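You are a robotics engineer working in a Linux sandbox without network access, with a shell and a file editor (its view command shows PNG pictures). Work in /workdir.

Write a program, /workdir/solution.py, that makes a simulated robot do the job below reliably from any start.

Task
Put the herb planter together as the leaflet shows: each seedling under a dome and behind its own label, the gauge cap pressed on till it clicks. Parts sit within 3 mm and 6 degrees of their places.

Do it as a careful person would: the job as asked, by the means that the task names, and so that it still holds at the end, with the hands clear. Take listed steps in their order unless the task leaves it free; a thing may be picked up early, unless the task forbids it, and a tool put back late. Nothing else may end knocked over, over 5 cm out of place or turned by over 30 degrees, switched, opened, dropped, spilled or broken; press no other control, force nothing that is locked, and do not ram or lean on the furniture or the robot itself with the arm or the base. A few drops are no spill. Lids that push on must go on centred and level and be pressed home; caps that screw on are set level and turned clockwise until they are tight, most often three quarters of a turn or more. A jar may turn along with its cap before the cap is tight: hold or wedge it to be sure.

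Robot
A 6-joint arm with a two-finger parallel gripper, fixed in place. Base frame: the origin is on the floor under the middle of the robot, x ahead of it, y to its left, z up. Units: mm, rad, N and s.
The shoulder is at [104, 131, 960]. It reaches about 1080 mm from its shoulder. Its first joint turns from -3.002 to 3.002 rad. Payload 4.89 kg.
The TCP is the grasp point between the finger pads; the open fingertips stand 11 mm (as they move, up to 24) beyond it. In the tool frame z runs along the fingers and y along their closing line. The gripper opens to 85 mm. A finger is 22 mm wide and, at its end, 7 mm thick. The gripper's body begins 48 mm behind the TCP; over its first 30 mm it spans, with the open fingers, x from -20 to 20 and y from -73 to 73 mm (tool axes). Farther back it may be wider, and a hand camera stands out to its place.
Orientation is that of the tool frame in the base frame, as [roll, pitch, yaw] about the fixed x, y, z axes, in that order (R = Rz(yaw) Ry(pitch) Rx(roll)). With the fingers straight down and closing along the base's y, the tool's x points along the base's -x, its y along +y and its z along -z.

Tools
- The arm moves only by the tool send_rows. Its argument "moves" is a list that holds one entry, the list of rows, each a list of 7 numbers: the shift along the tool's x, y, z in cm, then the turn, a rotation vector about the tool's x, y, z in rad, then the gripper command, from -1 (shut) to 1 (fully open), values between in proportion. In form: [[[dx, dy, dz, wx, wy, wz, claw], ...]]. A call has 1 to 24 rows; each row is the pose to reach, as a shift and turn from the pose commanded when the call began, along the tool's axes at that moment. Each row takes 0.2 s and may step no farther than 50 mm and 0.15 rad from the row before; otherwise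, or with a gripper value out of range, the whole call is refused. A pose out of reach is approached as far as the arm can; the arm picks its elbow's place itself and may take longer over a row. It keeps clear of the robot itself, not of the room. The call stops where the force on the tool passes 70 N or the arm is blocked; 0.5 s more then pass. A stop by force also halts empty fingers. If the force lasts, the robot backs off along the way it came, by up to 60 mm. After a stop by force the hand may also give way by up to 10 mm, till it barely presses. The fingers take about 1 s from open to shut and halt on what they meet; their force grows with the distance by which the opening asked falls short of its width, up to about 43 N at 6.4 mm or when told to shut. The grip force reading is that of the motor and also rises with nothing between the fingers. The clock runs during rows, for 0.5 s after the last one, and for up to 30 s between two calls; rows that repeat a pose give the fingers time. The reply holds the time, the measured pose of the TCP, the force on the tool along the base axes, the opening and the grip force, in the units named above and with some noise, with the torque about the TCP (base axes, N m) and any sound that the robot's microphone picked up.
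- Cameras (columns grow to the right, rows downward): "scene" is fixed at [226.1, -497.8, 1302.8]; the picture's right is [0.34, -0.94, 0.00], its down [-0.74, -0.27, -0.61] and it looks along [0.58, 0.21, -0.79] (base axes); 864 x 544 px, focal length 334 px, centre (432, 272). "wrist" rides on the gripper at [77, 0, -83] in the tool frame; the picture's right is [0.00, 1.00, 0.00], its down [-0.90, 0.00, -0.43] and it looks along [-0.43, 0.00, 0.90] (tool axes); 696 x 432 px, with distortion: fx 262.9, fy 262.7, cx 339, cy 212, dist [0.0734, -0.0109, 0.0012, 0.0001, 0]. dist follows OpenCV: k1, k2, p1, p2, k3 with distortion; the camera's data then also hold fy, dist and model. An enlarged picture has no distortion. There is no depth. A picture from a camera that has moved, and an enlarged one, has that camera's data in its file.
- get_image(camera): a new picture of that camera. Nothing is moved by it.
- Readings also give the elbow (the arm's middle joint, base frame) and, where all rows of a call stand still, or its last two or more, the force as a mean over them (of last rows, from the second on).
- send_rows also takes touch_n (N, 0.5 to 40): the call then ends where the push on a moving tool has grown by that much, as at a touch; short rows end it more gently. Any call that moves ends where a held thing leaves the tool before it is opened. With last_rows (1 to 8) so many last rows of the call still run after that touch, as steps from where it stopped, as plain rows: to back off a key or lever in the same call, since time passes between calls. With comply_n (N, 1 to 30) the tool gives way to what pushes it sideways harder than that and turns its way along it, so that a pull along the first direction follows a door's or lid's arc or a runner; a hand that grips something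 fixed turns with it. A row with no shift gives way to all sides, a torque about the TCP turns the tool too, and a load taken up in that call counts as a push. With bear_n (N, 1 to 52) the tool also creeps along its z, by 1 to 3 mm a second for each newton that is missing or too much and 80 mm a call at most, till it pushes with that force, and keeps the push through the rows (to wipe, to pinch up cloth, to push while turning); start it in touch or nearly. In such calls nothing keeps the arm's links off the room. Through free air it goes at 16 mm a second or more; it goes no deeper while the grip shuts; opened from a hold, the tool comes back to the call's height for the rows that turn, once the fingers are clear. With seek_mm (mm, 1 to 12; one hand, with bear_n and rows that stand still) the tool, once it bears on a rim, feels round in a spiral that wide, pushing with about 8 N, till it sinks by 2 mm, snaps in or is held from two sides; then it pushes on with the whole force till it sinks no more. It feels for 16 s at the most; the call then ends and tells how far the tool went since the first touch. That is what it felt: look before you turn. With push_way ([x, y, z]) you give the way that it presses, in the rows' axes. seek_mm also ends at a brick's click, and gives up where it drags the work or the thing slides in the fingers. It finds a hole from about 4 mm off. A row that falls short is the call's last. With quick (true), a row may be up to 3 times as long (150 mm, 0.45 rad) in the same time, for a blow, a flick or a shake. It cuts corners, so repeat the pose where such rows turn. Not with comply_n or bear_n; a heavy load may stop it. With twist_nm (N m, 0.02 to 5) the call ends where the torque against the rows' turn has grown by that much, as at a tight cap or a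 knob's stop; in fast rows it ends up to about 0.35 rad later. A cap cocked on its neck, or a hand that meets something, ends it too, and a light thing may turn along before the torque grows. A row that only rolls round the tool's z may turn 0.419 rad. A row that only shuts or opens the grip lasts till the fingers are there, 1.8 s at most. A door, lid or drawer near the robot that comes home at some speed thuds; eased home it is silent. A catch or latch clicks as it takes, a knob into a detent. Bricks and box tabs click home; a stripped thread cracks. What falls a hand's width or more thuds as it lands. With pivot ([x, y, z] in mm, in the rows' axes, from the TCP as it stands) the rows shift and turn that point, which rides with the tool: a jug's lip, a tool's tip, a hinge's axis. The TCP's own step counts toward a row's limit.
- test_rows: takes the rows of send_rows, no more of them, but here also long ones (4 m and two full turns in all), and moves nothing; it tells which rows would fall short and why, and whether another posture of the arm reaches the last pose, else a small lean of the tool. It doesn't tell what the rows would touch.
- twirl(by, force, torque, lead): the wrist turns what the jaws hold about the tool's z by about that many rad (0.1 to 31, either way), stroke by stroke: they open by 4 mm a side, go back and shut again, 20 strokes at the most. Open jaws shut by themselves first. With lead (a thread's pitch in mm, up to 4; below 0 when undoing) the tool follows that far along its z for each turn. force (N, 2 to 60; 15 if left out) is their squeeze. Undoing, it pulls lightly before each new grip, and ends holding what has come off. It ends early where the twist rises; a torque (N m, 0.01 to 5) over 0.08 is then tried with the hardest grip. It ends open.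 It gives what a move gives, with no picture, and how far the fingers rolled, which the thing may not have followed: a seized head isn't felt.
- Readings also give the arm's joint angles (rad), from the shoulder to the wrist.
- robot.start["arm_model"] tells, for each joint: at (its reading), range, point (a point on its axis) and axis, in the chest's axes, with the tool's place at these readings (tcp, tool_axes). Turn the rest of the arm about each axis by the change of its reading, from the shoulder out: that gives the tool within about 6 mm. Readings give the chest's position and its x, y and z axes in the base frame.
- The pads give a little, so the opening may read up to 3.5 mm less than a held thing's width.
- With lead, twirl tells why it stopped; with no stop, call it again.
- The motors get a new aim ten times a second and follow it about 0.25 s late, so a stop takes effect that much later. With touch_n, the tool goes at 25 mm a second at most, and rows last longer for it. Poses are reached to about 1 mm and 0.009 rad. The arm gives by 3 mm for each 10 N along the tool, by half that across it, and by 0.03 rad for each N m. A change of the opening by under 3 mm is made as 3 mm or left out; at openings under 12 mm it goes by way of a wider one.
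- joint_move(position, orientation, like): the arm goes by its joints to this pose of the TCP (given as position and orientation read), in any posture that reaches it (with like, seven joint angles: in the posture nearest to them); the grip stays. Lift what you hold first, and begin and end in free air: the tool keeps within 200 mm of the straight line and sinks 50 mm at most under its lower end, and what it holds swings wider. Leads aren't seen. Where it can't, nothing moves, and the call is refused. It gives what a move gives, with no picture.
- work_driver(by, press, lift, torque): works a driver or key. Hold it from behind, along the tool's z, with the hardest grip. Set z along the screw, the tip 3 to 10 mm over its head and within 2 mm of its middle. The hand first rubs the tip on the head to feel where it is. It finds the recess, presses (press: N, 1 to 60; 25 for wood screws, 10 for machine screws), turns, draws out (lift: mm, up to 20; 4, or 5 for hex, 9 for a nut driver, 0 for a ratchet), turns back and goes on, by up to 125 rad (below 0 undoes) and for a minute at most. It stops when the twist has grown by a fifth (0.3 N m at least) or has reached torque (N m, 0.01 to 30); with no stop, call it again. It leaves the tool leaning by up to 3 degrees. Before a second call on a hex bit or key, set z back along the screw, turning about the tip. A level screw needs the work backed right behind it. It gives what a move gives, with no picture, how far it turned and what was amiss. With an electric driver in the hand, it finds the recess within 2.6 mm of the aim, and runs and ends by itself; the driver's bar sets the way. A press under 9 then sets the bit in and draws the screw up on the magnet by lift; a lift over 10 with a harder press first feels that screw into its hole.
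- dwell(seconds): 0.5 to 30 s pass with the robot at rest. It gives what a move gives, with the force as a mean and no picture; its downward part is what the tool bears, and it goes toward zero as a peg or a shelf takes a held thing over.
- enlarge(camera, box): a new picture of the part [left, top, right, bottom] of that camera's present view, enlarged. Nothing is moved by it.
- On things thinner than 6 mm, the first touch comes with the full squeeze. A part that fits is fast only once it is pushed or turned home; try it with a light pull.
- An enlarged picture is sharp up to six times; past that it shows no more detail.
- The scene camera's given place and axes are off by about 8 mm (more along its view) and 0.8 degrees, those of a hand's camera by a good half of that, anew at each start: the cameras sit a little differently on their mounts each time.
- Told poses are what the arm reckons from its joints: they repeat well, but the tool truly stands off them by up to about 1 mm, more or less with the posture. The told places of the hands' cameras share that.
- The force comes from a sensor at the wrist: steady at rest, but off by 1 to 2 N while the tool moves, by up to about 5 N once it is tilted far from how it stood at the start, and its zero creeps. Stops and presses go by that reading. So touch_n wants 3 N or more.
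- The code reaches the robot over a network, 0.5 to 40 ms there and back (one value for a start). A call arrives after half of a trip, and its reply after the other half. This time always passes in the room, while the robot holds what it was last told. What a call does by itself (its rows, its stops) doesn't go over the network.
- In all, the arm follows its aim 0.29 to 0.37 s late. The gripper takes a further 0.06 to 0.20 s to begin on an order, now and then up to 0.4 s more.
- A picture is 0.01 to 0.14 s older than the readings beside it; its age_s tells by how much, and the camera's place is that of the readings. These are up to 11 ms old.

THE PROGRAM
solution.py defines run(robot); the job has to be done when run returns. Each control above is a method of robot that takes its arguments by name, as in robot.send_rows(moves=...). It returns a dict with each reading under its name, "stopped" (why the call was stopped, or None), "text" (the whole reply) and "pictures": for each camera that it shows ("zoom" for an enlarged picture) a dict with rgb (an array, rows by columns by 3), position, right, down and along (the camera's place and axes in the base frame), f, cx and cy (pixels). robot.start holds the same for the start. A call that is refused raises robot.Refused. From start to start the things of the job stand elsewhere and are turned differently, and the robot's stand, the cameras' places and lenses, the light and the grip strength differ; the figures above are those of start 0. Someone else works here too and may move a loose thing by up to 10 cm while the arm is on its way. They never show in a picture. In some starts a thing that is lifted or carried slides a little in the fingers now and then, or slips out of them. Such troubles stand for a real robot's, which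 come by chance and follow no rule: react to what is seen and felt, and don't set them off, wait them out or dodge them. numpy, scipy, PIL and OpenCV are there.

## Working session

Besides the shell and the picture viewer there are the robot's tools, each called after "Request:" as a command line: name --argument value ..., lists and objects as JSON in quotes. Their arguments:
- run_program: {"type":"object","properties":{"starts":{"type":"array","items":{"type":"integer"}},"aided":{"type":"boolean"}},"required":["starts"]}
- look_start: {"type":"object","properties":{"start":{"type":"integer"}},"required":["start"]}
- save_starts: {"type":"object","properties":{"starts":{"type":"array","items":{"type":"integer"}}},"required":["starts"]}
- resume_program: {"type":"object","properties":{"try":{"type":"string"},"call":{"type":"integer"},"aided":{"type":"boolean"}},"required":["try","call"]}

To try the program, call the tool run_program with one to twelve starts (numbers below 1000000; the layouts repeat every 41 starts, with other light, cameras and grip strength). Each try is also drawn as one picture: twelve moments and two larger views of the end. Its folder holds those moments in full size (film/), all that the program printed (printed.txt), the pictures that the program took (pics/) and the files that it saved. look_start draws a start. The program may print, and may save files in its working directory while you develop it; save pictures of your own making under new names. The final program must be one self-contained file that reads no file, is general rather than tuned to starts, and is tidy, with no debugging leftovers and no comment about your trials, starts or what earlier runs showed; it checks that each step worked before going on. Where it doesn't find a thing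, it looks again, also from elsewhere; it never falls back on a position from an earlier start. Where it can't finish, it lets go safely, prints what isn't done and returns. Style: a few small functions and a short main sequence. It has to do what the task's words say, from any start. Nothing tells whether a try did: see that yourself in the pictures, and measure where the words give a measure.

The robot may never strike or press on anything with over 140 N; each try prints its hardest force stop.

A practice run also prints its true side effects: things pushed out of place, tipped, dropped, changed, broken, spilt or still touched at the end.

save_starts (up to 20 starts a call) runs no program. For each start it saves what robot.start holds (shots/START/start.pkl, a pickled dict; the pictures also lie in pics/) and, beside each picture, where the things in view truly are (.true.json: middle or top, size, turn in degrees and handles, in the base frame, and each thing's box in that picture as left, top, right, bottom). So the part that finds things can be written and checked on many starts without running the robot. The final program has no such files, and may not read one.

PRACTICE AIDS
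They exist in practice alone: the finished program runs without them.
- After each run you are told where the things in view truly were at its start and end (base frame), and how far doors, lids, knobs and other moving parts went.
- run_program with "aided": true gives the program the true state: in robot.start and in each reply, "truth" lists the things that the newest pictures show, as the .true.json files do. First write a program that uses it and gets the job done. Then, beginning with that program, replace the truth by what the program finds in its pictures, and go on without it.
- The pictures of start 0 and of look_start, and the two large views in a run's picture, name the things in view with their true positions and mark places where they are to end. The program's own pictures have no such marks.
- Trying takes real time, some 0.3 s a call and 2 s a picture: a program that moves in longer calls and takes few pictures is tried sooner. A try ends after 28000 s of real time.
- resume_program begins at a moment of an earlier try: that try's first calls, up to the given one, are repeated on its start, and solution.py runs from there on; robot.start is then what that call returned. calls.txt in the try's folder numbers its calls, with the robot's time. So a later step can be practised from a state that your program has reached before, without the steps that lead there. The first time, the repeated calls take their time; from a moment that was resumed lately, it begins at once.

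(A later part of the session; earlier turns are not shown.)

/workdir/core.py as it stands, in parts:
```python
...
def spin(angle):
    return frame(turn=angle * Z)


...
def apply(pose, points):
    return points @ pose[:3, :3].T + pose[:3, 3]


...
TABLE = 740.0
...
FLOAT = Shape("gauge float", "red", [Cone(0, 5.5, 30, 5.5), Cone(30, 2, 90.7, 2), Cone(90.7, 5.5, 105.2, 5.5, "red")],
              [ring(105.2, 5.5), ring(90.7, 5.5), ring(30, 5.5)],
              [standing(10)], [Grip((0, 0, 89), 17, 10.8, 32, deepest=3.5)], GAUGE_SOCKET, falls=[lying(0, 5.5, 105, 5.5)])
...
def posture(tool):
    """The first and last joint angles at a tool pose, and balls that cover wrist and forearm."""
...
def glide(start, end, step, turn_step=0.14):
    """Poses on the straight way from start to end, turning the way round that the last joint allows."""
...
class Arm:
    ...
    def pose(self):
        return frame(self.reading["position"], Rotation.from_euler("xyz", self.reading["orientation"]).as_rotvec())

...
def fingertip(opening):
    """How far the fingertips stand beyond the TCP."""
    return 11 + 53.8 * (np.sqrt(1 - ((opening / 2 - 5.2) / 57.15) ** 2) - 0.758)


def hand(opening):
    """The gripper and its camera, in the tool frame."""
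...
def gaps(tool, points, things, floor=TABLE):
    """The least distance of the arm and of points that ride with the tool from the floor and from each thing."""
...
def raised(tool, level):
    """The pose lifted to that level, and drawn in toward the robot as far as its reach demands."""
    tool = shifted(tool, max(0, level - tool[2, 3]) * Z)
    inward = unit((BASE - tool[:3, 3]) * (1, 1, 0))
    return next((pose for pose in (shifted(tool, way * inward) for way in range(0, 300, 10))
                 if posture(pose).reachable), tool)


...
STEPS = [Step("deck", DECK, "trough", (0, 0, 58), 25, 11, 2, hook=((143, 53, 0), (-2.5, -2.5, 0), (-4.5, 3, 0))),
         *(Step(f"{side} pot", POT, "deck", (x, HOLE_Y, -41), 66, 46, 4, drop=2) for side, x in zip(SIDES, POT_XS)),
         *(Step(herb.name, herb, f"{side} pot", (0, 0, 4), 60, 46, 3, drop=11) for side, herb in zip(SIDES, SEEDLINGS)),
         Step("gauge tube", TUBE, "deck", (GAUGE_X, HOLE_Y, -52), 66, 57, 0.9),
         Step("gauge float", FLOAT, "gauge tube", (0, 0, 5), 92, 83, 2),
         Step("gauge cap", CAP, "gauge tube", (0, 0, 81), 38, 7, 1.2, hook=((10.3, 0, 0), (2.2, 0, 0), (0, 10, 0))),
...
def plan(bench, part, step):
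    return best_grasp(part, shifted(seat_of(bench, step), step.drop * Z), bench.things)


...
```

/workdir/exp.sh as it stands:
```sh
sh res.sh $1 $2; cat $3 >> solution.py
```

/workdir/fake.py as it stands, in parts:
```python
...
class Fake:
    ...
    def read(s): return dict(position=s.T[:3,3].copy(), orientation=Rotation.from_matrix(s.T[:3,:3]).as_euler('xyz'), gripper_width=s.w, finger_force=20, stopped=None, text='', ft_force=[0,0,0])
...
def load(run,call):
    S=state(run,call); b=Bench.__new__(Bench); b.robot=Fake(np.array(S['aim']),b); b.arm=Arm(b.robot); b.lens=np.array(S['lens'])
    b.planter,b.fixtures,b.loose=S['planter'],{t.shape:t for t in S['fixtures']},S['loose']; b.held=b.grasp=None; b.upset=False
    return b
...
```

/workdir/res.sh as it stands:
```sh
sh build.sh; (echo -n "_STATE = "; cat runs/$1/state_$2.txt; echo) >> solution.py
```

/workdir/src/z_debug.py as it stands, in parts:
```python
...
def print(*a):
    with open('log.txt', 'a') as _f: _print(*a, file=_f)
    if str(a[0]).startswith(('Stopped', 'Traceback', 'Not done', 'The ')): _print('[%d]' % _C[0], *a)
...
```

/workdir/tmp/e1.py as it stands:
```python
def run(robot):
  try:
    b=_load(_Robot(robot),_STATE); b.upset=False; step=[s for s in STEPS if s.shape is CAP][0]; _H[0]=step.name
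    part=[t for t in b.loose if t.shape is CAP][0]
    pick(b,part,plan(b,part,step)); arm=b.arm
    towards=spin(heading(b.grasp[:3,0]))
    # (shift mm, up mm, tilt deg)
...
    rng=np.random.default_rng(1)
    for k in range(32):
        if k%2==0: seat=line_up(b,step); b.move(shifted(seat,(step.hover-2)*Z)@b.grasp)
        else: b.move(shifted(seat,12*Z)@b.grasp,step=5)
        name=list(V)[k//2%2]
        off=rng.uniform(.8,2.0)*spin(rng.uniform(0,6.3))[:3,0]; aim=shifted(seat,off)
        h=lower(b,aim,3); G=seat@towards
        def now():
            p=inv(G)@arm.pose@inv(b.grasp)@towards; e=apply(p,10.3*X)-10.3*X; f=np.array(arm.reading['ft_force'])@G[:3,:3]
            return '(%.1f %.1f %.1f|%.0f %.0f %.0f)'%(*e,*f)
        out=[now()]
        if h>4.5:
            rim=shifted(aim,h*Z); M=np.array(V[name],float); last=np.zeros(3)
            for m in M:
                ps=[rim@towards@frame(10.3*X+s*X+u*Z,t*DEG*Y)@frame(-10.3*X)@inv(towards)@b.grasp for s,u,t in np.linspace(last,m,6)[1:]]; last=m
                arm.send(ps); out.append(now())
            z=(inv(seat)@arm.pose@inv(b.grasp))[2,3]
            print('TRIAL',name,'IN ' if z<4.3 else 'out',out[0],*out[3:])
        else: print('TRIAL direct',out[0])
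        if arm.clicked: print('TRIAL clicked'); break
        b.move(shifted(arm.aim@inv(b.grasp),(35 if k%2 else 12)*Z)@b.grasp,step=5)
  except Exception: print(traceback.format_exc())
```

```bash
cd /workdir && grep -E "TRIAL|Trace|Error" runs/051_start14/log.txt | cut -c7-170 | sort -s -k1,2
```

```text
ack (most recent call last):
direct (-0.4 -0.1 2.9|1 0 0)
direct (-0.7 0.3 2.5|1 0 0)
direct (-0.8 -0.5 2.6|-0 0 -0)
direct (-1.0 -1.3 2.9|-0 1 0)
direct (-1.1 -0.6 2.5|1 1 0)
old IN  (-0.8 -0.8 6.3|1 0 0) (1.6 -0.8 4.2|1 0 0) (-2.9 -0.7 3.7|1 1 3) (-1.8 -1.1 1.8|-0 0 -0)
old IN  (-1.4 -0.0 6.1|0 0 0) (1.2 0.3 4.1|-0 0 0) (-3.2 0.4 3.1|1 -1 2) (-3.2 -0.0 2.4|0 0 -0)
old IN  (-1.8 -0.7 6.5|-0 0 1) (1.2 -0.1 4.6|0 0 1) (-2.8 -0.6 2.6|0 0 0) (-2.4 -0.1 1.8|0 0 0)
old IN  (-0.7 -1.2 6.1|-1 1 0) (1.4 -0.5 4.0|-0 0 -0) (-2.1 -0.7 2.8|-0 -0 0) (-1.8 -0.2 2.2|0 0 -1)
old out (0.4 -0.5 5.9|-0 -0 1) (2.3 -1.3 3.9|-0 1 0) (-1.8 -1.0 4.1|1 0 4) (-1.5 -1.1 5.8|1 1 10)
old out (-0.3 -0.1 5.9|-0 0 1) (2.0 0.5 3.6|0 1 -0) (-1.3 0.3 3.2|1 -0 2) (-1.7 0.3 5.7|-0 2 9)
soft out (0.3 0.7 6.3|0 -0 0) (2.9 -0.1 4.1|0 0 -0) (1.4 -0.0 3.9|0 -0 2) (-0.1 0.1 5.0|1 -0 5) (-0.6 0.4 6.1|1 0 9) (1.2 0.5 6.3|0 -0 8)
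soft out (0.7 0.4 6.1|-0 1 1) (2.8 0.1 3.6|1 -0 -0) (1.8 0.4 3.4|1 -0 2) (0.1 -0.3 4.4|1 0 6) (-0.3 -0.2 5.9|2 1 10) (0.8 -0.1 5.8|0 1 10)
soft out (-0.9 -0.4 6.1|0 0 1) (1.4 -1.3 4.4|1 -1 2) (-0.2 -0.9 4.4|1 0 3) (-0.6 -0.8 5.0|2 2 6) (-1.3 -0.4 5.9|2 1 9) (-0.2 -1.0 5.7|0 1 9)
soft out (-0.4 1.2 6.1|0 0 1) (2.6 1.3 4.1|1 -0 1) (0.5 0.5 4.1|0 -0 3) (-0.7 0.2 4.6|0 -1 5) (-1.5 0.5 6.0|2 -1 9) (-0.0 0.5 5.7|-0 -0 10)
t16 IN  (-0.7 -0.4 6.3|1 0 1) (1.7 -0.8 3.3|-0 1 -1) (-1.4 -0.3 2.5|0 -0 -0) (-2.2 -0.8 1.9|0 0 -0) (-1.7 -1.0 2.1|1 0 0)
t16 IN  (-1.0 0.4 5.9|-0 0 0) (0.8 1.2 2.8|0 -0 -0) (-1.9 0.3 2.3|0 1 1) (-2.9 1.0 0.9|-0 0 -0) (-1.9 0.6 1.7|-0 -0 -1)
t16 IN  (0.0 -0.3 6.0|0 1 0) (1.9 0.5 2.0|1 0 -1) (-1.2 0.5 0.7|0 1 -0) (-1.7 0.5 1.0|0 1 -0) (-0.7 1.1 0.8|0 -0 0)
t16 IN  (0.3 -0.6 6.5|0 0 1) (2.9 0.1 3.6|1 0 -0) (-0.1 0.6 2.3|-0 0 -0) (-0.3 0.5 2.4|-0 -0 -0) (0.8 0.2 2.6|0 -0 -1)
t16 IN  (-0.5 -0.8 6.0|0 0 1) (0.6 -0.2 1.6|1 0 -0) (-2.2 -0.9 0.8|0 0 0) (-2.4 -0.8 0.9|0 1 -0) (-2.5 -0.9 1.5|-0 1 0)
t16 out (0.5 0.1 6.0|-1 0 1) (2.8 0.5 2.9|-0 -0 0) (-0.2 0.9 2.1|0 0 0) (-0.2 0.1 3.4|0 -0 4) (-0.6 0.6 5.4|-0 -1 9)
t6 out (0.3 0.7 6.4|1 1 1) (2.6 0.3 5.1|-1 -0 0) (-0.1 -0.2 4.8|1 -0 5) (-0.3 0.3 6.2|2 -0 9) (1.4 0.3 6.2|0 -0 9)
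t6 out (-0.1 0.5 5.6|0 0 1) (2.7 0.0 4.2|0 0 1) (0.3 0.6 4.2|3 1 5) (-0.5 1.0 5.5|3 0 10) (0.7 0.4 5.6|1 0 9)
t6 out (-1.3 -0.6 6.1|-0 0 1) (1.5 -0.8 4.4|0 0 1) (-1.2 -0.7 4.3|2 2 5) (-2.5 -0.1 5.5|1 1 8) (-0.2 -1.0 5.5|0 1 9)
t6 out (-0.7 -0.8 6.3|-1 -0 0) (2.5 -1.0 4.5|1 0 2) (-0.7 -0.6 4.9|1 1 4) (-1.5 -0.8 5.9|3 2 8) (0.3 -1.0 5.6|0 0 8)
t6 out (0.0 -0.5 6.2|0 1 -0) (1.7 -0.2 5.0|0 1 3) (-0.5 -0.9 5.0|3 1 5) (-1.6 -0.5 6.0|3 2 9) (0.4 -0.9 5.9|-0 1 9)
```

```bash
cd /workdir && python - <<'E'
s=open('tmp/e1.py').read()
i=s.index("    V={"); j=s.index("    rng=")
s=s[:i]+'''    V={'a16':[(0,3,0),(2,2,16),(2,-3,16),(-3.5,-4,16),(-3.5,-4,8),(-3,-4,0)],
       'b13':[(0,3,0),(2.2,2,13),(2.2,-2.5,13),(-4,-3.5,13),(-4,-4,6),(-3.5,-4,0)]}
'''+s[j:]
s=s.replace("list(V)[k%4]","list(V)[k//2%2]").replace("range(40)","range(32)").replace("uniform(.6,1.5)","uniform(.8,2.0)").replace("12*Z)@b.grasp,step=3)","(35 if k%2 else 12)*Z)@b.grasp,step=5)")
open('tmp/e1.py','w').write(s)
E
sh exp.sh 048_start14 427 tmp/e1.py
cat > tmp/t.py <<'E'
from fake import *
b=load('048_start16',516); step=[s for s in STEPS if s.name=='gauge float'][0]
part=[t for t in b.loose if t.shape is FLOAT][0]
grip,grasp=plan(b,part,step); T=part.pose@grasp; print(T, posture(T).roll)
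pts=hand(grip.wide).hull; start=b.arm.aim
tips=apply(T,fingertip(grip.width)*Z)[2]; goal=raised(T,T[2,3]+TABLE+135-tips); print(goal[:3,3],start[:3,3],posture(start).roll)
for level in (920,960,1000,1100,1200):
    a,c=raised(start,level),raised(goal,level)
    print(level,a[:3,3],c[:3,3],[ (int(gaps(p,pts,b.things,TABLE+110).min()) if posture(p).reachable else 'X%.1f/%.2f'%(posture(p).roll,p[:3,2]@spin(posture(p).swing)[:3,1])) for p in glide(a,c,15)][::2])
E
python tmp/t.py 2>&1 || PYTHONPATH=. python tmp/t.py
```

```text
[[  -0.7   -0.4   -0.6  648.5]
 [  -0.3    0.9   -0.3 -584.4]
 [   0.7   -0.1   -0.7  767.1]
 [   0.     0.     0.     1. ]] -1.036140506819342
[ 648.5 -584.4  892.8] [ 483.1 -627.   919.8] -0.5627261993646532
920 [ 483.1 -627.   920. ] [ 648.5 -584.4  920. ] ['X-0.6/0.13', 'X-0.6/-0.03', 'X-0.7/-0.18', 'X-0.8/-0.33', 'X-0.8/-0.47', 'X-1.0/-0.59']
960 [ 477.5 -618.7  960. ] [ 641.4 -577.3  960. ] ['X-0.6/0.13', 'X-0.6/-0.03', 'X-0.7/-0.18', 'X-0.8/-0.33', 'X-0.8/-0.47', 'X-1.0/-0.58']
1000 [ 466.4 -602.1 1000. ] [ 634.3 -570.3 1000. ] ['X-0.6/0.12', 'X-0.6/-0.03', 'X-0.7/-0.18', 'X-0.8/-0.33', 'X-0.8/-0.47', 'X-1.0/-0.58']
1100 [ 444.  -568.9 1100. ] [ 605.9 -542.1 1100. ] ['X-0.6/0.11', 'X-0.7/-0.05', 'X-0.7/-0.22', 'X-0.8/-0.37', 'X-0.9/-0.52', 224]
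1200 [ 404.8 -510.9 1200. ] [ 563.4 -499.8 1200. ] ['X-0.6/0.10', 'X-0.7/-0.06', 'X-0.7/-0.22', 'X-0.8/-0.38', 'X-0.9/-0.52', 324]
```

Request:
resume_program --try "048_start14" --call 427

```text
start 14: the program ran to its end; ended at 1166 s after 280 calls; force stops 0; side effects: planter cap is still touched; picture: runs/052_start14/film.png
truly, at the start (base frame, mm): planter deck middle [582.0, -217.0, 750.0], turned -136.0 degrees; planter pot middle [898.0, 42.0, 769.0], turned -31.0 degrees; basil seedling middle [893.0, -262.0, 791.0], turned -132.0 degrees; basil label middle [361.0, -703.0, 774.0], turned -139.0 degrees; seedling dome middle [424.0, -398.0, 777.0], turned -146.0 degrees; planter pot middle [764.0, -232.0, 769.0], turned 137.0 degrees; purple basil seedling middle [846.0, -316.0, 791.0], turned -132.0 degrees; purple basil label middle [475.0, -605.0, 774.0], turned -139.0 degrees; seedling dome middle [319.0, -518.0, 777.0], turned -152.0 degrees; planter pot middle [789.0, -136.0, 769.0], turned 0.0 degrees; chive seedling middle [941.0, -209.0, 794.0], turned -132.0 degrees; chive label middle [418.0, -654.0, 774.0], turned -139.0 degrees; seedling dome middle [348.0, -603.0, 777.0], turned -136.0 degrees; gauge tube middle [485.0, -670.0, 794.0], turned -139.0 degrees; gauge float middle [424.0, -723.0, 803.0], turned -139.0 degrees; gauge cap middle [454.0, -491.0, 767.0], turned -152.0 degrees
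truly, at the end (base frame, mm): planter deck middle [632.0, -392.0, 808.0], turned -135.0 degrees; planter pot middle [613.0, -431.0, 786.0], turned -96.0 degrees; basil label middle [361.0, -703.0, 774.0], turned -139.0 degrees; seedling dome middle [424.0, -398.0, 777.0], turned -146.0 degrees; purple basil label middle [475.0, -605.0, 774.0], turned -139.0 degrees; seedling dome middle [319.0, -518.0, 777.0], turned -152.0 degrees; planter pot middle [664.0, -378.0, 786.0], turned -62.0 degrees; chive seedling middle [614.0, -431.0, 810.0], turned -161.0 degrees; chive label middle [418.0, -654.0, 774.0], turned -139.0 degrees; seedling dome middle [348.0, -603.0, 777.0], turned -136.0 degrees; gauge tube middle [566.0, -477.0, 790.0], turned -90.0 degrees; gauge float middle [565.0, -480.0, 803.0], turned -100.0 degrees; gauge cap middle [564.0, -482.0, 874.0], turned -147.0 degrees; planter trough middle [632.0, -392.0, 775.0], turned -135.0 degrees; label holder middle [437.0, -677.0, 758.0], turned -139.0 degrees; leaflet middle [856.0, -600.0, 873.0], turned -124.0 degrees
[707] Traceback (most recent call last):
  File "solution.py", line 1566, in run
    else: b.move(shifted(seat,12*Z)@b.grasp,step=5)
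          ~~~~~~^^^^^^^^^^^^^^^^^^^^^^^^^^^^^^^^^^^
  File "solution.py", line 955, in move
    raise Trouble(f"the arm did not get through ({self.arm.reading['stopped']})")
<run_path>.Trouble: the arm did not get through (None)
```

```bash
cd /workdir && grep -E "TRIAL|Trace|Error" runs/052_start14/log.txt | cut -c7-170 | sort -s -k1,2
```

```text
a16 IN  (-0.6 -1.1 6.1|-0 0 0) (1.0 -1.6 3.6|0 -0 1) (-3.7 -1.7 1.5|0 0 -1) (-3.7 -1.2 2.0|1 1 -1) (-3.8 -1.4 2.1|0 -0 -0)
a16 IN  (-0.4 -0.1 6.0|1 1 1) (1.4 -1.0 2.4|1 0 0) (-4.0 -0.9 1.4|-0 1 -0) (-3.9 -0.5 1.7|1 1 -1) (-3.5 -1.4 1.8|0 -1 0)
a16 IN  (0.8 -0.9 5.1|0 1 0) (2.5 -1.1 2.3|-0 0 -0) (-1.9 -1.4 2.4|2 1 3) (-2.1 -1.2 1.5|-1 0 -1) (-2.4 -1.5 1.0|-0 0 -0)
a16 IN  (-1.4 0.6 5.2|-0 -0 1) (0.3 1.1 3.3|1 0 3) (-4.4 1.1 2.6|1 -0 2) (-5.5 1.4 1.6|0 0 -0) (-5.0 1.3 1.3|0 1 0)
a16 IN  (0.8 1.1 6.0|0 -0 0) (2.5 0.4 3.0|0 -0 -0) (-2.7 0.6 2.1|0 0 -0) (-2.9 0.8 1.5|1 -0 -0) (-2.7 1.0 2.1|0 0 -1)
a16 IN  (0.8 -0.0 6.4|-1 1 0) (3.2 0.3 2.9|1 0 -0) (-2.0 0.4 1.9|-0 -0 -1) (-2.3 0.1 2.5|0 -0 0) (-1.8 -0.4 2.2|-0 1 0)
a16 IN  (-1.8 -0.9 5.6|-0 -0 1) (0.6 -1.1 2.7|0 1 -0) (-5.2 -1.1 1.6|2 1 0) (-5.3 -1.0 1.8|0 1 0) (-5.0 -1.5 2.0|0 0 -0)
a16 IN  (0.9 0.4 5.8|-0 -0 1) (2.4 1.4 2.4|1 0 -0) (-1.9 0.8 2.4|2 -0 2) (-3.4 1.0 1.2|0 1 -0) (-2.2 1.0 1.6|0 0 0)
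a16 IN  (-1.2 -0.9 6.0|0 0 1) (1.0 -0.6 3.1|-0 0 0) (-5.1 -0.9 2.3|1 0 -0) (-4.1 -0.8 1.9|0 -0 -1) (-4.7 -1.0 1.7|0 0 -0)
a16 IN  (-0.5 -1.0 6.4|0 0 0) (1.4 -1.5 3.5|0 0 1) (-4.1 -1.2 1.5|-0 0 0) (-4.3 -1.7 2.3|1 0 -0) (-4.0 -1.6 2.2|-0 0 0)
a16 IN  (-1.5 -0.6 5.9|1 0 0) (0.4 -0.9 3.0|1 -0 1) (-4.5 -0.8 1.8|1 -0 0) (-4.6 -0.6 1.6|-0 0 -0) (-4.7 -0.9 1.9|1 0 0)
a16 IN  (0.6 0.2 5.7|1 1 1) (3.4 0.1 2.3|-0 0 -1) (-2.4 -0.1 1.3|0 0 0) (-1.7 0.1 1.7|0 1 -0) (-1.1 0.0 1.6|-0 0 -0)
a16 out (-0.9 -1.1 20.0|0 0 1) (2.4 -0.6 17.0|-0 0 1) (-3.9 -0.2 16.0|0 -0 -1) (-3.1 -0.4 17.3|-1 0 3) (-3.5 -0.6 18.9|-1 0 6)
ack (most recent call last):
b13 IN  (0.6 0.5 6.6|0 -0 1) (3.0 -0.0 4.5|1 0 -0) (-3.1 0.0 2.6|0 1 -0) (-3.2 0.2 2.6|0 0 -1) (-2.3 0.1 2.7|0 0 -0)
b13 IN  (0.9 -0.0 6.6|0 0 1) (3.3 0.0 4.0|0 -0 -1) (-2.5 -0.4 3.8|0 1 3) (-2.6 -0.9 2.3|0 -0 1) (-2.6 -0.3 2.5|0 0 -0)
b13 IN  (-1.6 0.1 6.0|0 0 0) (0.8 0.4 3.4|0 1 -1) (-4.5 0.3 2.8|1 1 -0) (-5.0 0.5 1.8|-0 -0 -0) (-4.7 0.3 1.9|1 0 0)
b13 IN  (0.7 0.9 6.3|-0 0 0) (2.7 0.3 3.6|-0 0 1) (-4.1 0.7 2.1|0 1 -1) (-3.9 0.8 1.7|1 1 0) (-3.6 0.4 2.7|0 0 -1)
b13 IN  (1.1 0.3 6.2|0 -0 1) (3.4 0.1 3.3|-0 -0 -0) (-2.6 0.3 2.4|1 0 0) (-1.8 0.4 1.7|1 1 -0) (-2.0 0.3 2.5|0 0 -0)
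b13 IN  (-0.7 -0.9 6.1|-0 -0 0) (1.9 -1.3 4.6|-0 0 2) (-4.1 -1.4 2.4|0 1 0) (-4.1 -1.0 1.7|0 -0 0) (-3.7 -1.2 2.5|-0 0 -0)
b13 IN  (0.4 -0.6 5.3|0 1 4) (2.2 -1.4 3.0|1 1 1) (-3.6 -1.4 0.5|1 -0 -1) (-3.7 -0.6 1.4|0 -0 0) (-2.9 -1.0 1.3|-0 1 -0)
b13 IN  (1.2 -0.9 5.5|-0 0 1) (3.0 -0.4 2.9|0 1 -0) (-2.6 -0.4 2.0|1 0 1) (-2.4 -0.1 1.6|0 1 -0) (-2.7 -0.2 1.7|-0 1 0)
b13 IN  (1.2 -1.0 6.1|-0 0 0) (2.9 -0.6 3.2|-0 0 0) (-2.2 0.0 3.2|2 0 2) (-3.2 -0.1 1.9|0 0 0) (-2.5 -0.4 2.0|0 0 0)
b13 IN  (-0.6 0.6 5.8|-1 0 1) (1.2 1.0 3.3|-0 1 0) (-5.1 1.1 2.6|1 0 -0) (-5.3 1.4 2.0|1 0 -0) (-4.5 0.8 1.3|0 -0 0)
b13 IN  (-1.0 -1.3 6.6|0 0 1) (1.4 -0.8 4.2|0 1 -0) (-4.8 -1.2 3.4|1 1 0) (-5.1 -1.0 2.9|0 1 0) (-4.4 -0.6 2.2|-0 0 0)
direct (-0.5 -0.2 2.3|1 -0 0)
```

```bash
cd /workdir; wc -l src/*.py; cat build.sh; cat src/a_geometry.py
```

```text
   73 src/a_geometry.py
  248 src/b_shapes.py
  101 src/c_arm.py
   56 src/collect.py
  335 src/d_vision.py
  108 src/e_plan.py
  243 src/f_bench.py
  285 src/g_job.py
  158 src/z_debug.py
 1607 total
cat src/a_geometry.py src/b_shapes.py src/c_arm.py src/d_vision.py src/e_plan.py src/f_bench.py src/g_job.py > core.py
if [ "$1" = final ]; then cp core.py solution.py; else cat core.py src/z_debug.py > solution.py; fi
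"""Assembles the herb planter in the leaflet's order, guided by the hand camera and by touch.

Lengths are in mm and poses are 4x4 matrices. A part's frame has its origin in the middle of its
foot and z up. The planter's frame has x toward the gauge and y toward the back.
"""
import re
from collections import Counter
from contextlib import suppress
from dataclasses import dataclass, replace
from itertools import cycle, product

import cv2
import numpy as np
from numpy.linalg import inv, norm
from scipy.linalg import block_diag
from scipy.ndimage import maximum_filter
from scipy.optimize import least_squares
from scipy.spatial.transform import Rotation

X, Y, Z = np.eye(3)
DEG = np.pi / 180


class Trouble(Exception):
    """A step could not be done."""


# ---------------------------------------------------------------- geometry

def frame(place=(0, 0, 0), turn=(0, 0, 0)):
    pose = np.eye(4)
    pose[:3, :3] = Rotation.from_rotvec(turn).as_matrix()
    pose[:3, 3] = place
    return pose


def spin(angle):
    return frame(turn=angle * Z)


def shifted(pose, by):
    return frame(by) @ pose


def apply(pose, points):
    return points @ pose[:3, :3].T + pose[:3, 3]


def unit(v):
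    return v / np.maximum(norm(v, axis=-1, keepdims=True), 1e-9)


def turn_of(pose):
    return Rotation.from_matrix(pose[:3, :3]).as_rotvec()


def heading(v):
    return np.arctan2(v[1], v[0])


def wrap(angle):
    return (angle + np.pi) % (2 * np.pi) - np.pi


def facing(pose, back):
    """The pose, or the same turned by half a turn, whichever has its y that way."""
    return pose @ spin(np.pi * (pose[:3, 1] @ back < 0))


def leaning(tilt):
    """The tool pointing down, its camera toward +x and its fingers leaning that way by tilt."""
    return frame(turn=np.pi * X) @ frame(turn=tilt * Y)
```

```bash
cd /workdir; cat src/b_shapes.py
```

```text
# ---------------------------------------------------------------- shapes

def ring(z, radius, x=0.0, y=0.0):
    """A level circle as an array of (point, direction) pairs."""
    angle = np.linspace(0, 2 * np.pi, int(20 + radius), endpoint=False)[:, None]
    out = np.cos(angle) * X + np.sin(angle) * Y
    return np.stack([(x, y, z) + radius * out, np.cross(Z, out)], axis=1)


def line(start, end):
    way = np.subtract(end, start)
    count = int(2.2 * np.sqrt(norm(way)))
    points = start + way * (np.arange(count)[:, None] + 0.5) / count
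    return np.stack([points, np.tile(unit(way), (count, 1))], axis=1)


def loop(*corners):
    return np.vstack([line(a, b) for a, b in zip(corners, corners[1:] + corners[:1])])


def rectangle(x0, x1, y0, y1, z):
    return loop((x0, y0, z), (x1, y0, z), (x1, y1, z), (x0, y1, z))


def signed_distance(excess):
    return norm(np.maximum(excess, 0), axis=0) + np.minimum(np.max(excess, axis=0), 0)


@dataclass
class Cone:
    z0: float
    r0: float
    z1: float
    r1: float
    colour: str = ""
    bore: float = -1e3
    outlined: bool = True

    def __post_init__(self):
        radius = max(self.r0, self.r1)
        self.low, self.high = (-radius, -radius, self.z0), (radius, radius, self.z1)

    def distance(self, points):
        r, z = np.hypot(points[..., 0], points[..., 1]), points[..., 2]
        radius = np.interp(z, (self.z0, self.z1), (self.r0, self.r1))
        return signed_distance(np.stack([np.maximum(r - radius, self.bore - r), np.maximum(self.z0 - z, z - self.z1)]))

    def skin(self):
        shares = np.linspace(0.15, 0.85, 2 + int((self.z1 - self.z0) / 15))
        rings = [ring(self.z0 + t * (self.z1 - self.z0), self.r0 + t * (self.r1 - self.r0)) for t in shares]
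        rings += [ring(z, (max(self.bore, 0) + r) / 2) for z, r in ((self.z0, self.r0), (self.z1, self.r1))]
        return np.vstack(rings)[::2, 0]

    def outline(self, eye):
        """The two straight edges that show from the eye."""
        radius = self.r0 + (self.r1 - self.r0) * (eye[2] - self.z0) / (self.z1 - self.z0)
        if not self.outlined or abs(radius) > 0.8 * norm(eye[:2]):
            return []
        sides = [spin(heading(eye) + sign * np.arccos(radius / norm(eye[:2])))[:3, 0] for sign in (1, -1)]
        return [line(self.r0 * side + self.z0 * Z, self.r1 * side + self.z1 * Z) for side in sides]


@dataclass
class Box:
    low: tuple
    high: tuple
    colour: str = ""

    def distance(self, points):
        return signed_distance(np.moveaxis(np.maximum(self.low - points, points - self.high), -1, 0))

    def skin(self):
        faces = []
        for axis in range(3):
            marks = [np.linspace(a, b, 2 * int(np.sqrt(b - a) / 1.7 + 1) + 1)[1::2] for a, b in zip(self.low, self.high)]
            marks[axis] = self.low[axis], self.high[axis]
            faces += product(*marks)
        return np.array(faces, float)

    def corners(self):
        return np.array(list(product(*zip(self.low, self.high))), float)

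    def outline(self, eye):
        return []


@dataclass
class Grip:
    """A way to hold a part: from `foot` upward over `length`, where it is `width` thick.

    The hand comes `wide` open, leaning by one of the `tilts` and turned by one of the `turns`, with
    the pads at most `deepest` past the part's axis. It feels its way `sink` further down and goes
    through the `closing` openings. A `soft` part is held so lightly that the fingers cannot feel it.
    """
    foot: tuple
    length: float
    width: float
    wide: float
    closing: tuple = (0,)
    slack: float = 8
    tilts: range = range(0, 91, 5)
    turns: range = range(0, 360, 10)
    deepest: float = np.inf
    sink: float = 0
    soft: bool = False

    def holds(self, reading):
        firm = reading["finger_force"] > 1.5 and 0.5 * self.width < reading["gripper_width"] < self.width + 3.5
        return firm or self.soft


@dataclass(eq=False)
class Shape:
    """A kind of thing: the poses it `rests` in as laid out, and those it `falls` into.

    Its colour covers the share `cover` of its coloured solids.
    """
    name: str
    colour: str
    solids: list
    edges: list = ()
    rests: list = ()
    grips: list = ()
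    holder: "Shape" = None
    falls: list = ()
    cover: float = 1

    def __post_init__(self):
        self.round = isinstance(self.solids[0], Cone)
        self.skin = np.vstack([solid.skin() for solid in self.solids])
        self.hull = np.vstack([self.skin] + [solid.corners() for solid in self.solids if isinstance(solid, Box)])
        self.paint = np.vstack([solid.skin() for solid in self.solids if solid.colour == self.colour])
        self.middle = (self.skin.min(axis=0) + self.skin.max(axis=0)) / 2
        self.size = norm(self.skin - self.middle, axis=1).max()


@dataclass(eq=False)
class Thing:
    shape: Shape
    pose: np.ndarray
    match: float = 0

    @property
    def middle(self):
        return apply(self.pose, self.shape.middle)

    @property
    def upright(self):
        return self.pose[2, 2] > 0.8

    @property
    def in_holder(self):
        return self.shape.holder and self.upright and abs(self.pose[2, 3] - self.shape.rests[0][2, 3]) < 3

    def distance(self, points):
        local = apply(inv(self.pose), points)
        return np.min([solid.distance(local) for solid in self.shape.solids], axis=0)


TABLE = 740.0
FLIP = frame(turn=np.pi * X)
POT_XS, HOLE_Y, GAUGE_X, SLOT_Y = (-104, -32, 40), 14, 108, -37


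def standing(height=0):
    return frame((TABLE + height) * Z)


def lying(z0, r0, z1, r1):
    """The pose in which two rings of a round part lie on the table, its top toward +x."""
    slope = np.arctan2(r1 - r0, z1 - z0)
    return frame((TABLE + r0 * np.cos(slope) - z0 * np.sin(slope)) * Z, (np.pi / 2 - slope) * Y)


def gentle_grip(squeeze, tilts):
    """Closes on a seedling in the hand's smallest steps, then stays still for the fingers to settle."""
    closing = squeeze + 6.2, squeeze + 3.1, *[squeeze] * 4
    return Grip((0, 0, 45), 15, 31, 50, closing, slack=11, tilts=tilts, soft=True)


def seedling(name, colour, crown):
    """A root plug under a crown. Upright pads meet a broad crown before they meet the plug."""
    grips = [gentle_grip(31.7 if crown.r0 > 10 else 30.3, range(0, 26, 5)), gentle_grip(30.3, range(30, 91, 5))]
    return Shape(name, colour, [Cone(0, 11.5, 59.5, 16.1), crown], [ring(59.5, 16.1), ring(0, 11.5)],
                 [standing(5)], grips, PLUG_SOCKET, falls=[lying(0, 11.5, 59.5, 16.1)], cover=0.5)


def label(name, colour):
    """A plate on a stem, lettered toward -y. It is held by its faces or, lying flat, by its edges."""
    edges = [loop((-23, y, 24), (23, y, 24), (23, y, 48), (-23, y, 48)) for y in (-1.5, 1.5)]
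    edges += [line((x, y, 4), (x, y, 24)) for x, y in product((-6, 6), (-1.5, 1.5))]
    edges += [line((side * x, -1.5, z), (side * x, 1.5, z)) for side in (1, -1) for x, z in ((6, 0), (23, 24), (23, 48))]
    grips = [Grip((0, 0, 30), 18, 2.7, 22, slack=11, turns=range(0, 360, 180)),
             Grip((0, 0, 20), 30, 46, 56, tilts=range(50, 91, 5), turns=range(90, 360, 180), deepest=-0.5, sink=2.5)]
    flat = [standing(1.5) @ frame(turn=90 * DEG * Y) @ spin(side * 90 * DEG) for side in (1, -1)]
    return Shape(name, colour, [Box((-23, -1.5, 24), (23, 1.5, 48), colour), Box((-6, -1.5, 0), (6, 1.5, 24), colour)],
                 edges, [standing(10)], grips, LABEL_SOCKET, falls=flat)


PLUG_SOCKET = Shape("socket", "", [Cone(0, 18.7, 22.3, 18.7, bore=15.6)], [ring(22.3, 15.6), ring(22.3, 18.7), ring(0, 19)])
GAUGE_SOCKET = Shape("socket", "", [Cone(-1, 11, 23, 11)])
LABEL_SOCKET = Shape("socket", "", [Box((-8, -3, -1), (8, 3, 17))])
TRAY = Shape("tray", "clear", [Box((-105, -29, 0), (105, 29, 5), "clear")]
             + [Box((x - 17, -17, 5), (x + 17, 17, 27), "clear") for x in (-72, 0, 72)])
BOARD = Shape("board", "clear", [Box((-115, -15, 0), (115, 75, 10), "clear"), Box((-107, -6, 10), (107, 6, 24), "clear")]
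              + [Box((x - r, 56 - r, 10), (x + r, 56 + r, 34), "clear") for x, r in ((-40, 14), (40, 10))])
TROUGH = Shape("trough", "sage",
               [Box((-150, -60, 0), (150, 60, 6), "sage")]
               + [Box((-150, y, 6), (150, y + 4, 69.2), "sage") for y in (-60, 56)]
               + [Box((x, -60, 6), (x + 4, 60, 69.2), "sage") for x in (-150, 146)],
               [rectangle(-150, 150, -60, 60, 69.2), rectangle(-146, 146, -56, 56, 69.2)],
               [standing()])
DECK = Shape("deck", "white",
             [Box((-143, -53, 0), (143, 53, 5), "white"), Box((-133.7, -44, 5), (69.7, -30, 20), "white")],
             [rectangle(-143, 143, -53, 53, 5), ring(5, 10.65, GAUGE_X, HOLE_Y)]
             + [ring(5, 21.2, x, HOLE_Y) for x in POT_XS]
             + [rectangle(x - 6.85, x + 6.85, SLOT_Y - 3.6, SLOT_Y + 3.6, 20) for x in POT_XS],
             [standing()], [Grip((-5, SLOT_Y, 8), 12, 14.1, 34, slack=5, turns=range(0, 360, 180))])
LEAFLET = Shape("leaflet", "white", [Box((-210, 0, 0), (210, 3, 305), "white"), Box((-210, 3, 50), (210, 90, 200), "clear")],
                [line((-210, 0, 0), (210, 0, 0))] + [line((x, 0, 0), (x, 0, 200)) for x in (-210, 210)],
                [frame((TABLE + 3) * Z, -30 * DEG * X)])
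POT = Shape("pot", "clay",
            [Cone(0, 16, 46.6, 20.5, "clay"), Cone(46.6, 26.85, 50, 26.85, "clay", 17.35, outlined=False),
             Cone(46.6, 26.85, 57.9, 26.9, "clay", 24.9)],
            [ring(57.9, 26.9), ring(57.9, 25.3), ring(46.6, 26.85), ring(50, 17.35), ring(0, 16)],
            [standing()], [Grip((0, 0, 46), 11, 52, 72, closing=(48,), slack=6)],
            falls=[lying(0, 16, 46.6, 26.85), standing(58) @ FLIP])
SEEDLINGS = [seedling("basil seedling", "leaf", Cone(72, 14, 88, 8, "leaf", outlined=False)),
             seedling("purple basil seedling", "purple", Cone(72, 14, 88, 8, "purple", outlined=False)),
             seedling("chive seedling", "blade", Cone(62, 5, 94, 9, "blade", outlined=False))]
TUBE = Shape("gauge tube", "blue", [Cone(0, 7, 4, 10, "blue"), Cone(4, 10, 88, 10, "blue", 6.5)],
             [ring(88, 10), ring(88, 8), ring(0, 7)],
             [standing(10)], [Grip((0, 0, 64), 24, 19.5, 40)], GAUGE_SOCKET, falls=[lying(0, 10, 88, 10)])
FLOAT = Shape("gauge float", "red", [Cone(0, 5.5, 30, 5.5), Cone(30, 2, 90.7, 2), Cone(90.7, 5.5, 105.2, 5.5, "red")],
              [ring(105.2, 5.5), ring(90.7, 5.5), ring(30, 5.5)],
              [standing(10)], [Grip((0, 0, 89), 17, 10.8, 32, deepest=3.5)], GAUGE_SOCKET, falls=[lying(0, 5.5, 105, 5.5)])
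CAP = Shape("gauge cap", "blue",
            [Cone(0, 13, 10.7, 13, "blue"), Cone(10.7, 10.5, 49.7, 10.5, "clear"), Cone(49.7, 10.5, 53.3, 10.1, "blue", outlined=False)],
            [ring(0, 13), ring(10.7, 13), ring(49.7, 10.5), ring(53.3, 10.1)],
            [standing(), lying(0, 13, 54, 10.5)], [Grip((0, 0, 20), 34, 20.7, 42)], falls=[standing(53.3) @ FLIP])
DOME = Shape("dome", "white",
             [Cone(0, 23.65, 55.6, 23.65, "clear"), Cone(55.6, 23.65, 64.6, 7.3, "clear", outlined=False),
              Cone(64.6, 7.3, 74, 7.4, "white")],
             [ring(55.6, 23.65), ring(0, 23.65), ring(64.6, 7.3), ring(74, 7.4)],
             [standing()], [Grip((0, 0, 65.5), 9.5, 15.3, 36)], falls=[lying(0, 23.65, 55.6, 23.65)])
LABELS = [label("basil label", "green"), label("purple basil label", "purple"), label("chive label", "yellow")]
```

```bash
cd /workdir; cat src/c_arm.py
```

```text
# ---------------------------------------------------------------- the arm

BASE = np.array([60.0, 0.0, 960.0])
UPPER_ARM, FOREARM, WRIST_ASIDE, WRIST_LINK, HAND_LENGTH = 425.0, 392.0, 133.5, 100.0, 242.0


@dataclass
class Posture:
    swing: float
    roll: float
    reachable: bool
    balls: np.ndarray


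def posture(tool):
    """The first and last joint angles at a tool pose, and balls that cover wrist and forearm."""
    along = tool[:3, 2]
    wrist = tool[:3, 3] - HAND_LENGTH * along - BASE
    swing = heading(wrist) - np.arcsin(min(1, WRIST_ASIDE / norm(wrist[:2])))
    out = np.array([np.cos(swing), np.sin(swing), 0])
    aside = np.cross(Z, out)
    link = unit(np.cross(along, aside))
    roll = np.arctan2(np.cross(-link, tool[:3, 0]) @ along, -link @ tool[:3, 0])
    knuckle = wrist - WRIST_LINK * link - WRIST_ASIDE * aside
    span = norm(knuckle)
    bend = np.arccos(np.clip((UPPER_ARM**2 + span**2 - FOREARM**2) / (2 * UPPER_ARM * span), -1, 1))
    rise = np.arctan2(knuckle[2], knuckle @ out) + bend
    elbow = UPPER_ARM * (np.cos(rise) * out + np.sin(rise) * Z)
    centres = np.vstack([np.linspace(elbow, knuckle, 6), np.linspace(knuckle, wrist - WRIST_LINK * link, 3),
                         wrist, wrist + 50 * along]) + BASE
    reachable = 240 < span < UPPER_ARM + FOREARM - 6 and abs(roll) < 2.93 and abs(along @ aside) < 0.9
    return Posture(swing, roll, reachable, np.column_stack([centres, np.full(len(centres), 55)]))


def glide(start, end, step, turn_step=0.14):
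    """Poses on the straight way from start to end, turning the way round that the last joint allows."""
    a, b = posture(start), posture(end)
    quat = Rotation.from_matrix((end @ inv(start))[:3, :3]).as_quat()
    wanted = (b.swing - a.swing) - (b.roll - a.roll)
    twist = wanted + wrap(2 * np.arctan2(quat[2], quat[3]) - wanted)
    lean = turn_of(inv(spin(twist) @ start) @ end)
    way = end[:3, 3] - start[:3, 3]
    count = int(max(1, np.ceil(norm(way) / step), np.ceil(np.hypot(twist, norm(lean)) * 1.05 / turn_step)))
    poses = []
    for t in np.arange(1, count + 1) / count:
        pose = spin(twist * t) @ start @ frame(turn=lean * t)
        pose[:3, 3] = start[:3, 3] + way * t
        poses.append(pose)
    return poses


class Arm:
    """Sends absolute poses as rows and keeps track of the pose last commanded."""

    def __init__(self, robot):
        self.robot = robot
        self.reading = robot.start
        self.aim = self.pose
        self.opening = self.width
        self.free_moves = 1
        self.clicked = False

    @property
    def pose(self):
        return frame(self.reading["position"], Rotation.from_euler("xyz", self.reading["orientation"]).as_rotvec())

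    @property
    def width(self):
        return self.reading["gripper_width"]

    def send(self, poses, **options):
        """Runs through the poses; False if the robot stopped on the way."""
        claw = float(np.clip(self.opening / 42.5 - 1, -1, 1))
        for first in range(0, len(poses), 20):
            steps = [inv(self.aim) @ pose for pose in poses[first:first + 20]]
            rows = [[*map(float, step[:3, 3] / 10), *map(float, turn_of(step)), claw] for step in steps]
            try:
                self.reading = self.robot.send_rows(moves=[rows], **options)
            except self.robot.Refused as refusal:
                raise Trouble(f"a move was refused: {refusal}") from refusal
            self.aim = self.aim @ steps[-1]
            self.clicked |= bool(re.search("heard:.*(snap|click)", self.reading["text"]))
            if self.reading["stopped"]:
                self.aim, self.free_moves = self.pose, 1
                return False
        return True

    def move(self, target, step=40, **options):
        """Goes straight to the target in rows of that length; False if it did not get there."""
        if not self.send(glide(self.aim, target, step) + [target], **options):
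            return False
        miss = inv(self.aim) @ self.pose
        self.free_moves = self.free_moves + 1 if norm(miss[:3, 3]) < 4 else 1
        self.aim = self.aim @ frame(miss[:3, 3] / self.free_moves, turn_of(miss) / self.free_moves)
        return self.free_moves > 1

    def grip(self, opening):
        self.opening = opening
        self.send([self.aim])
```

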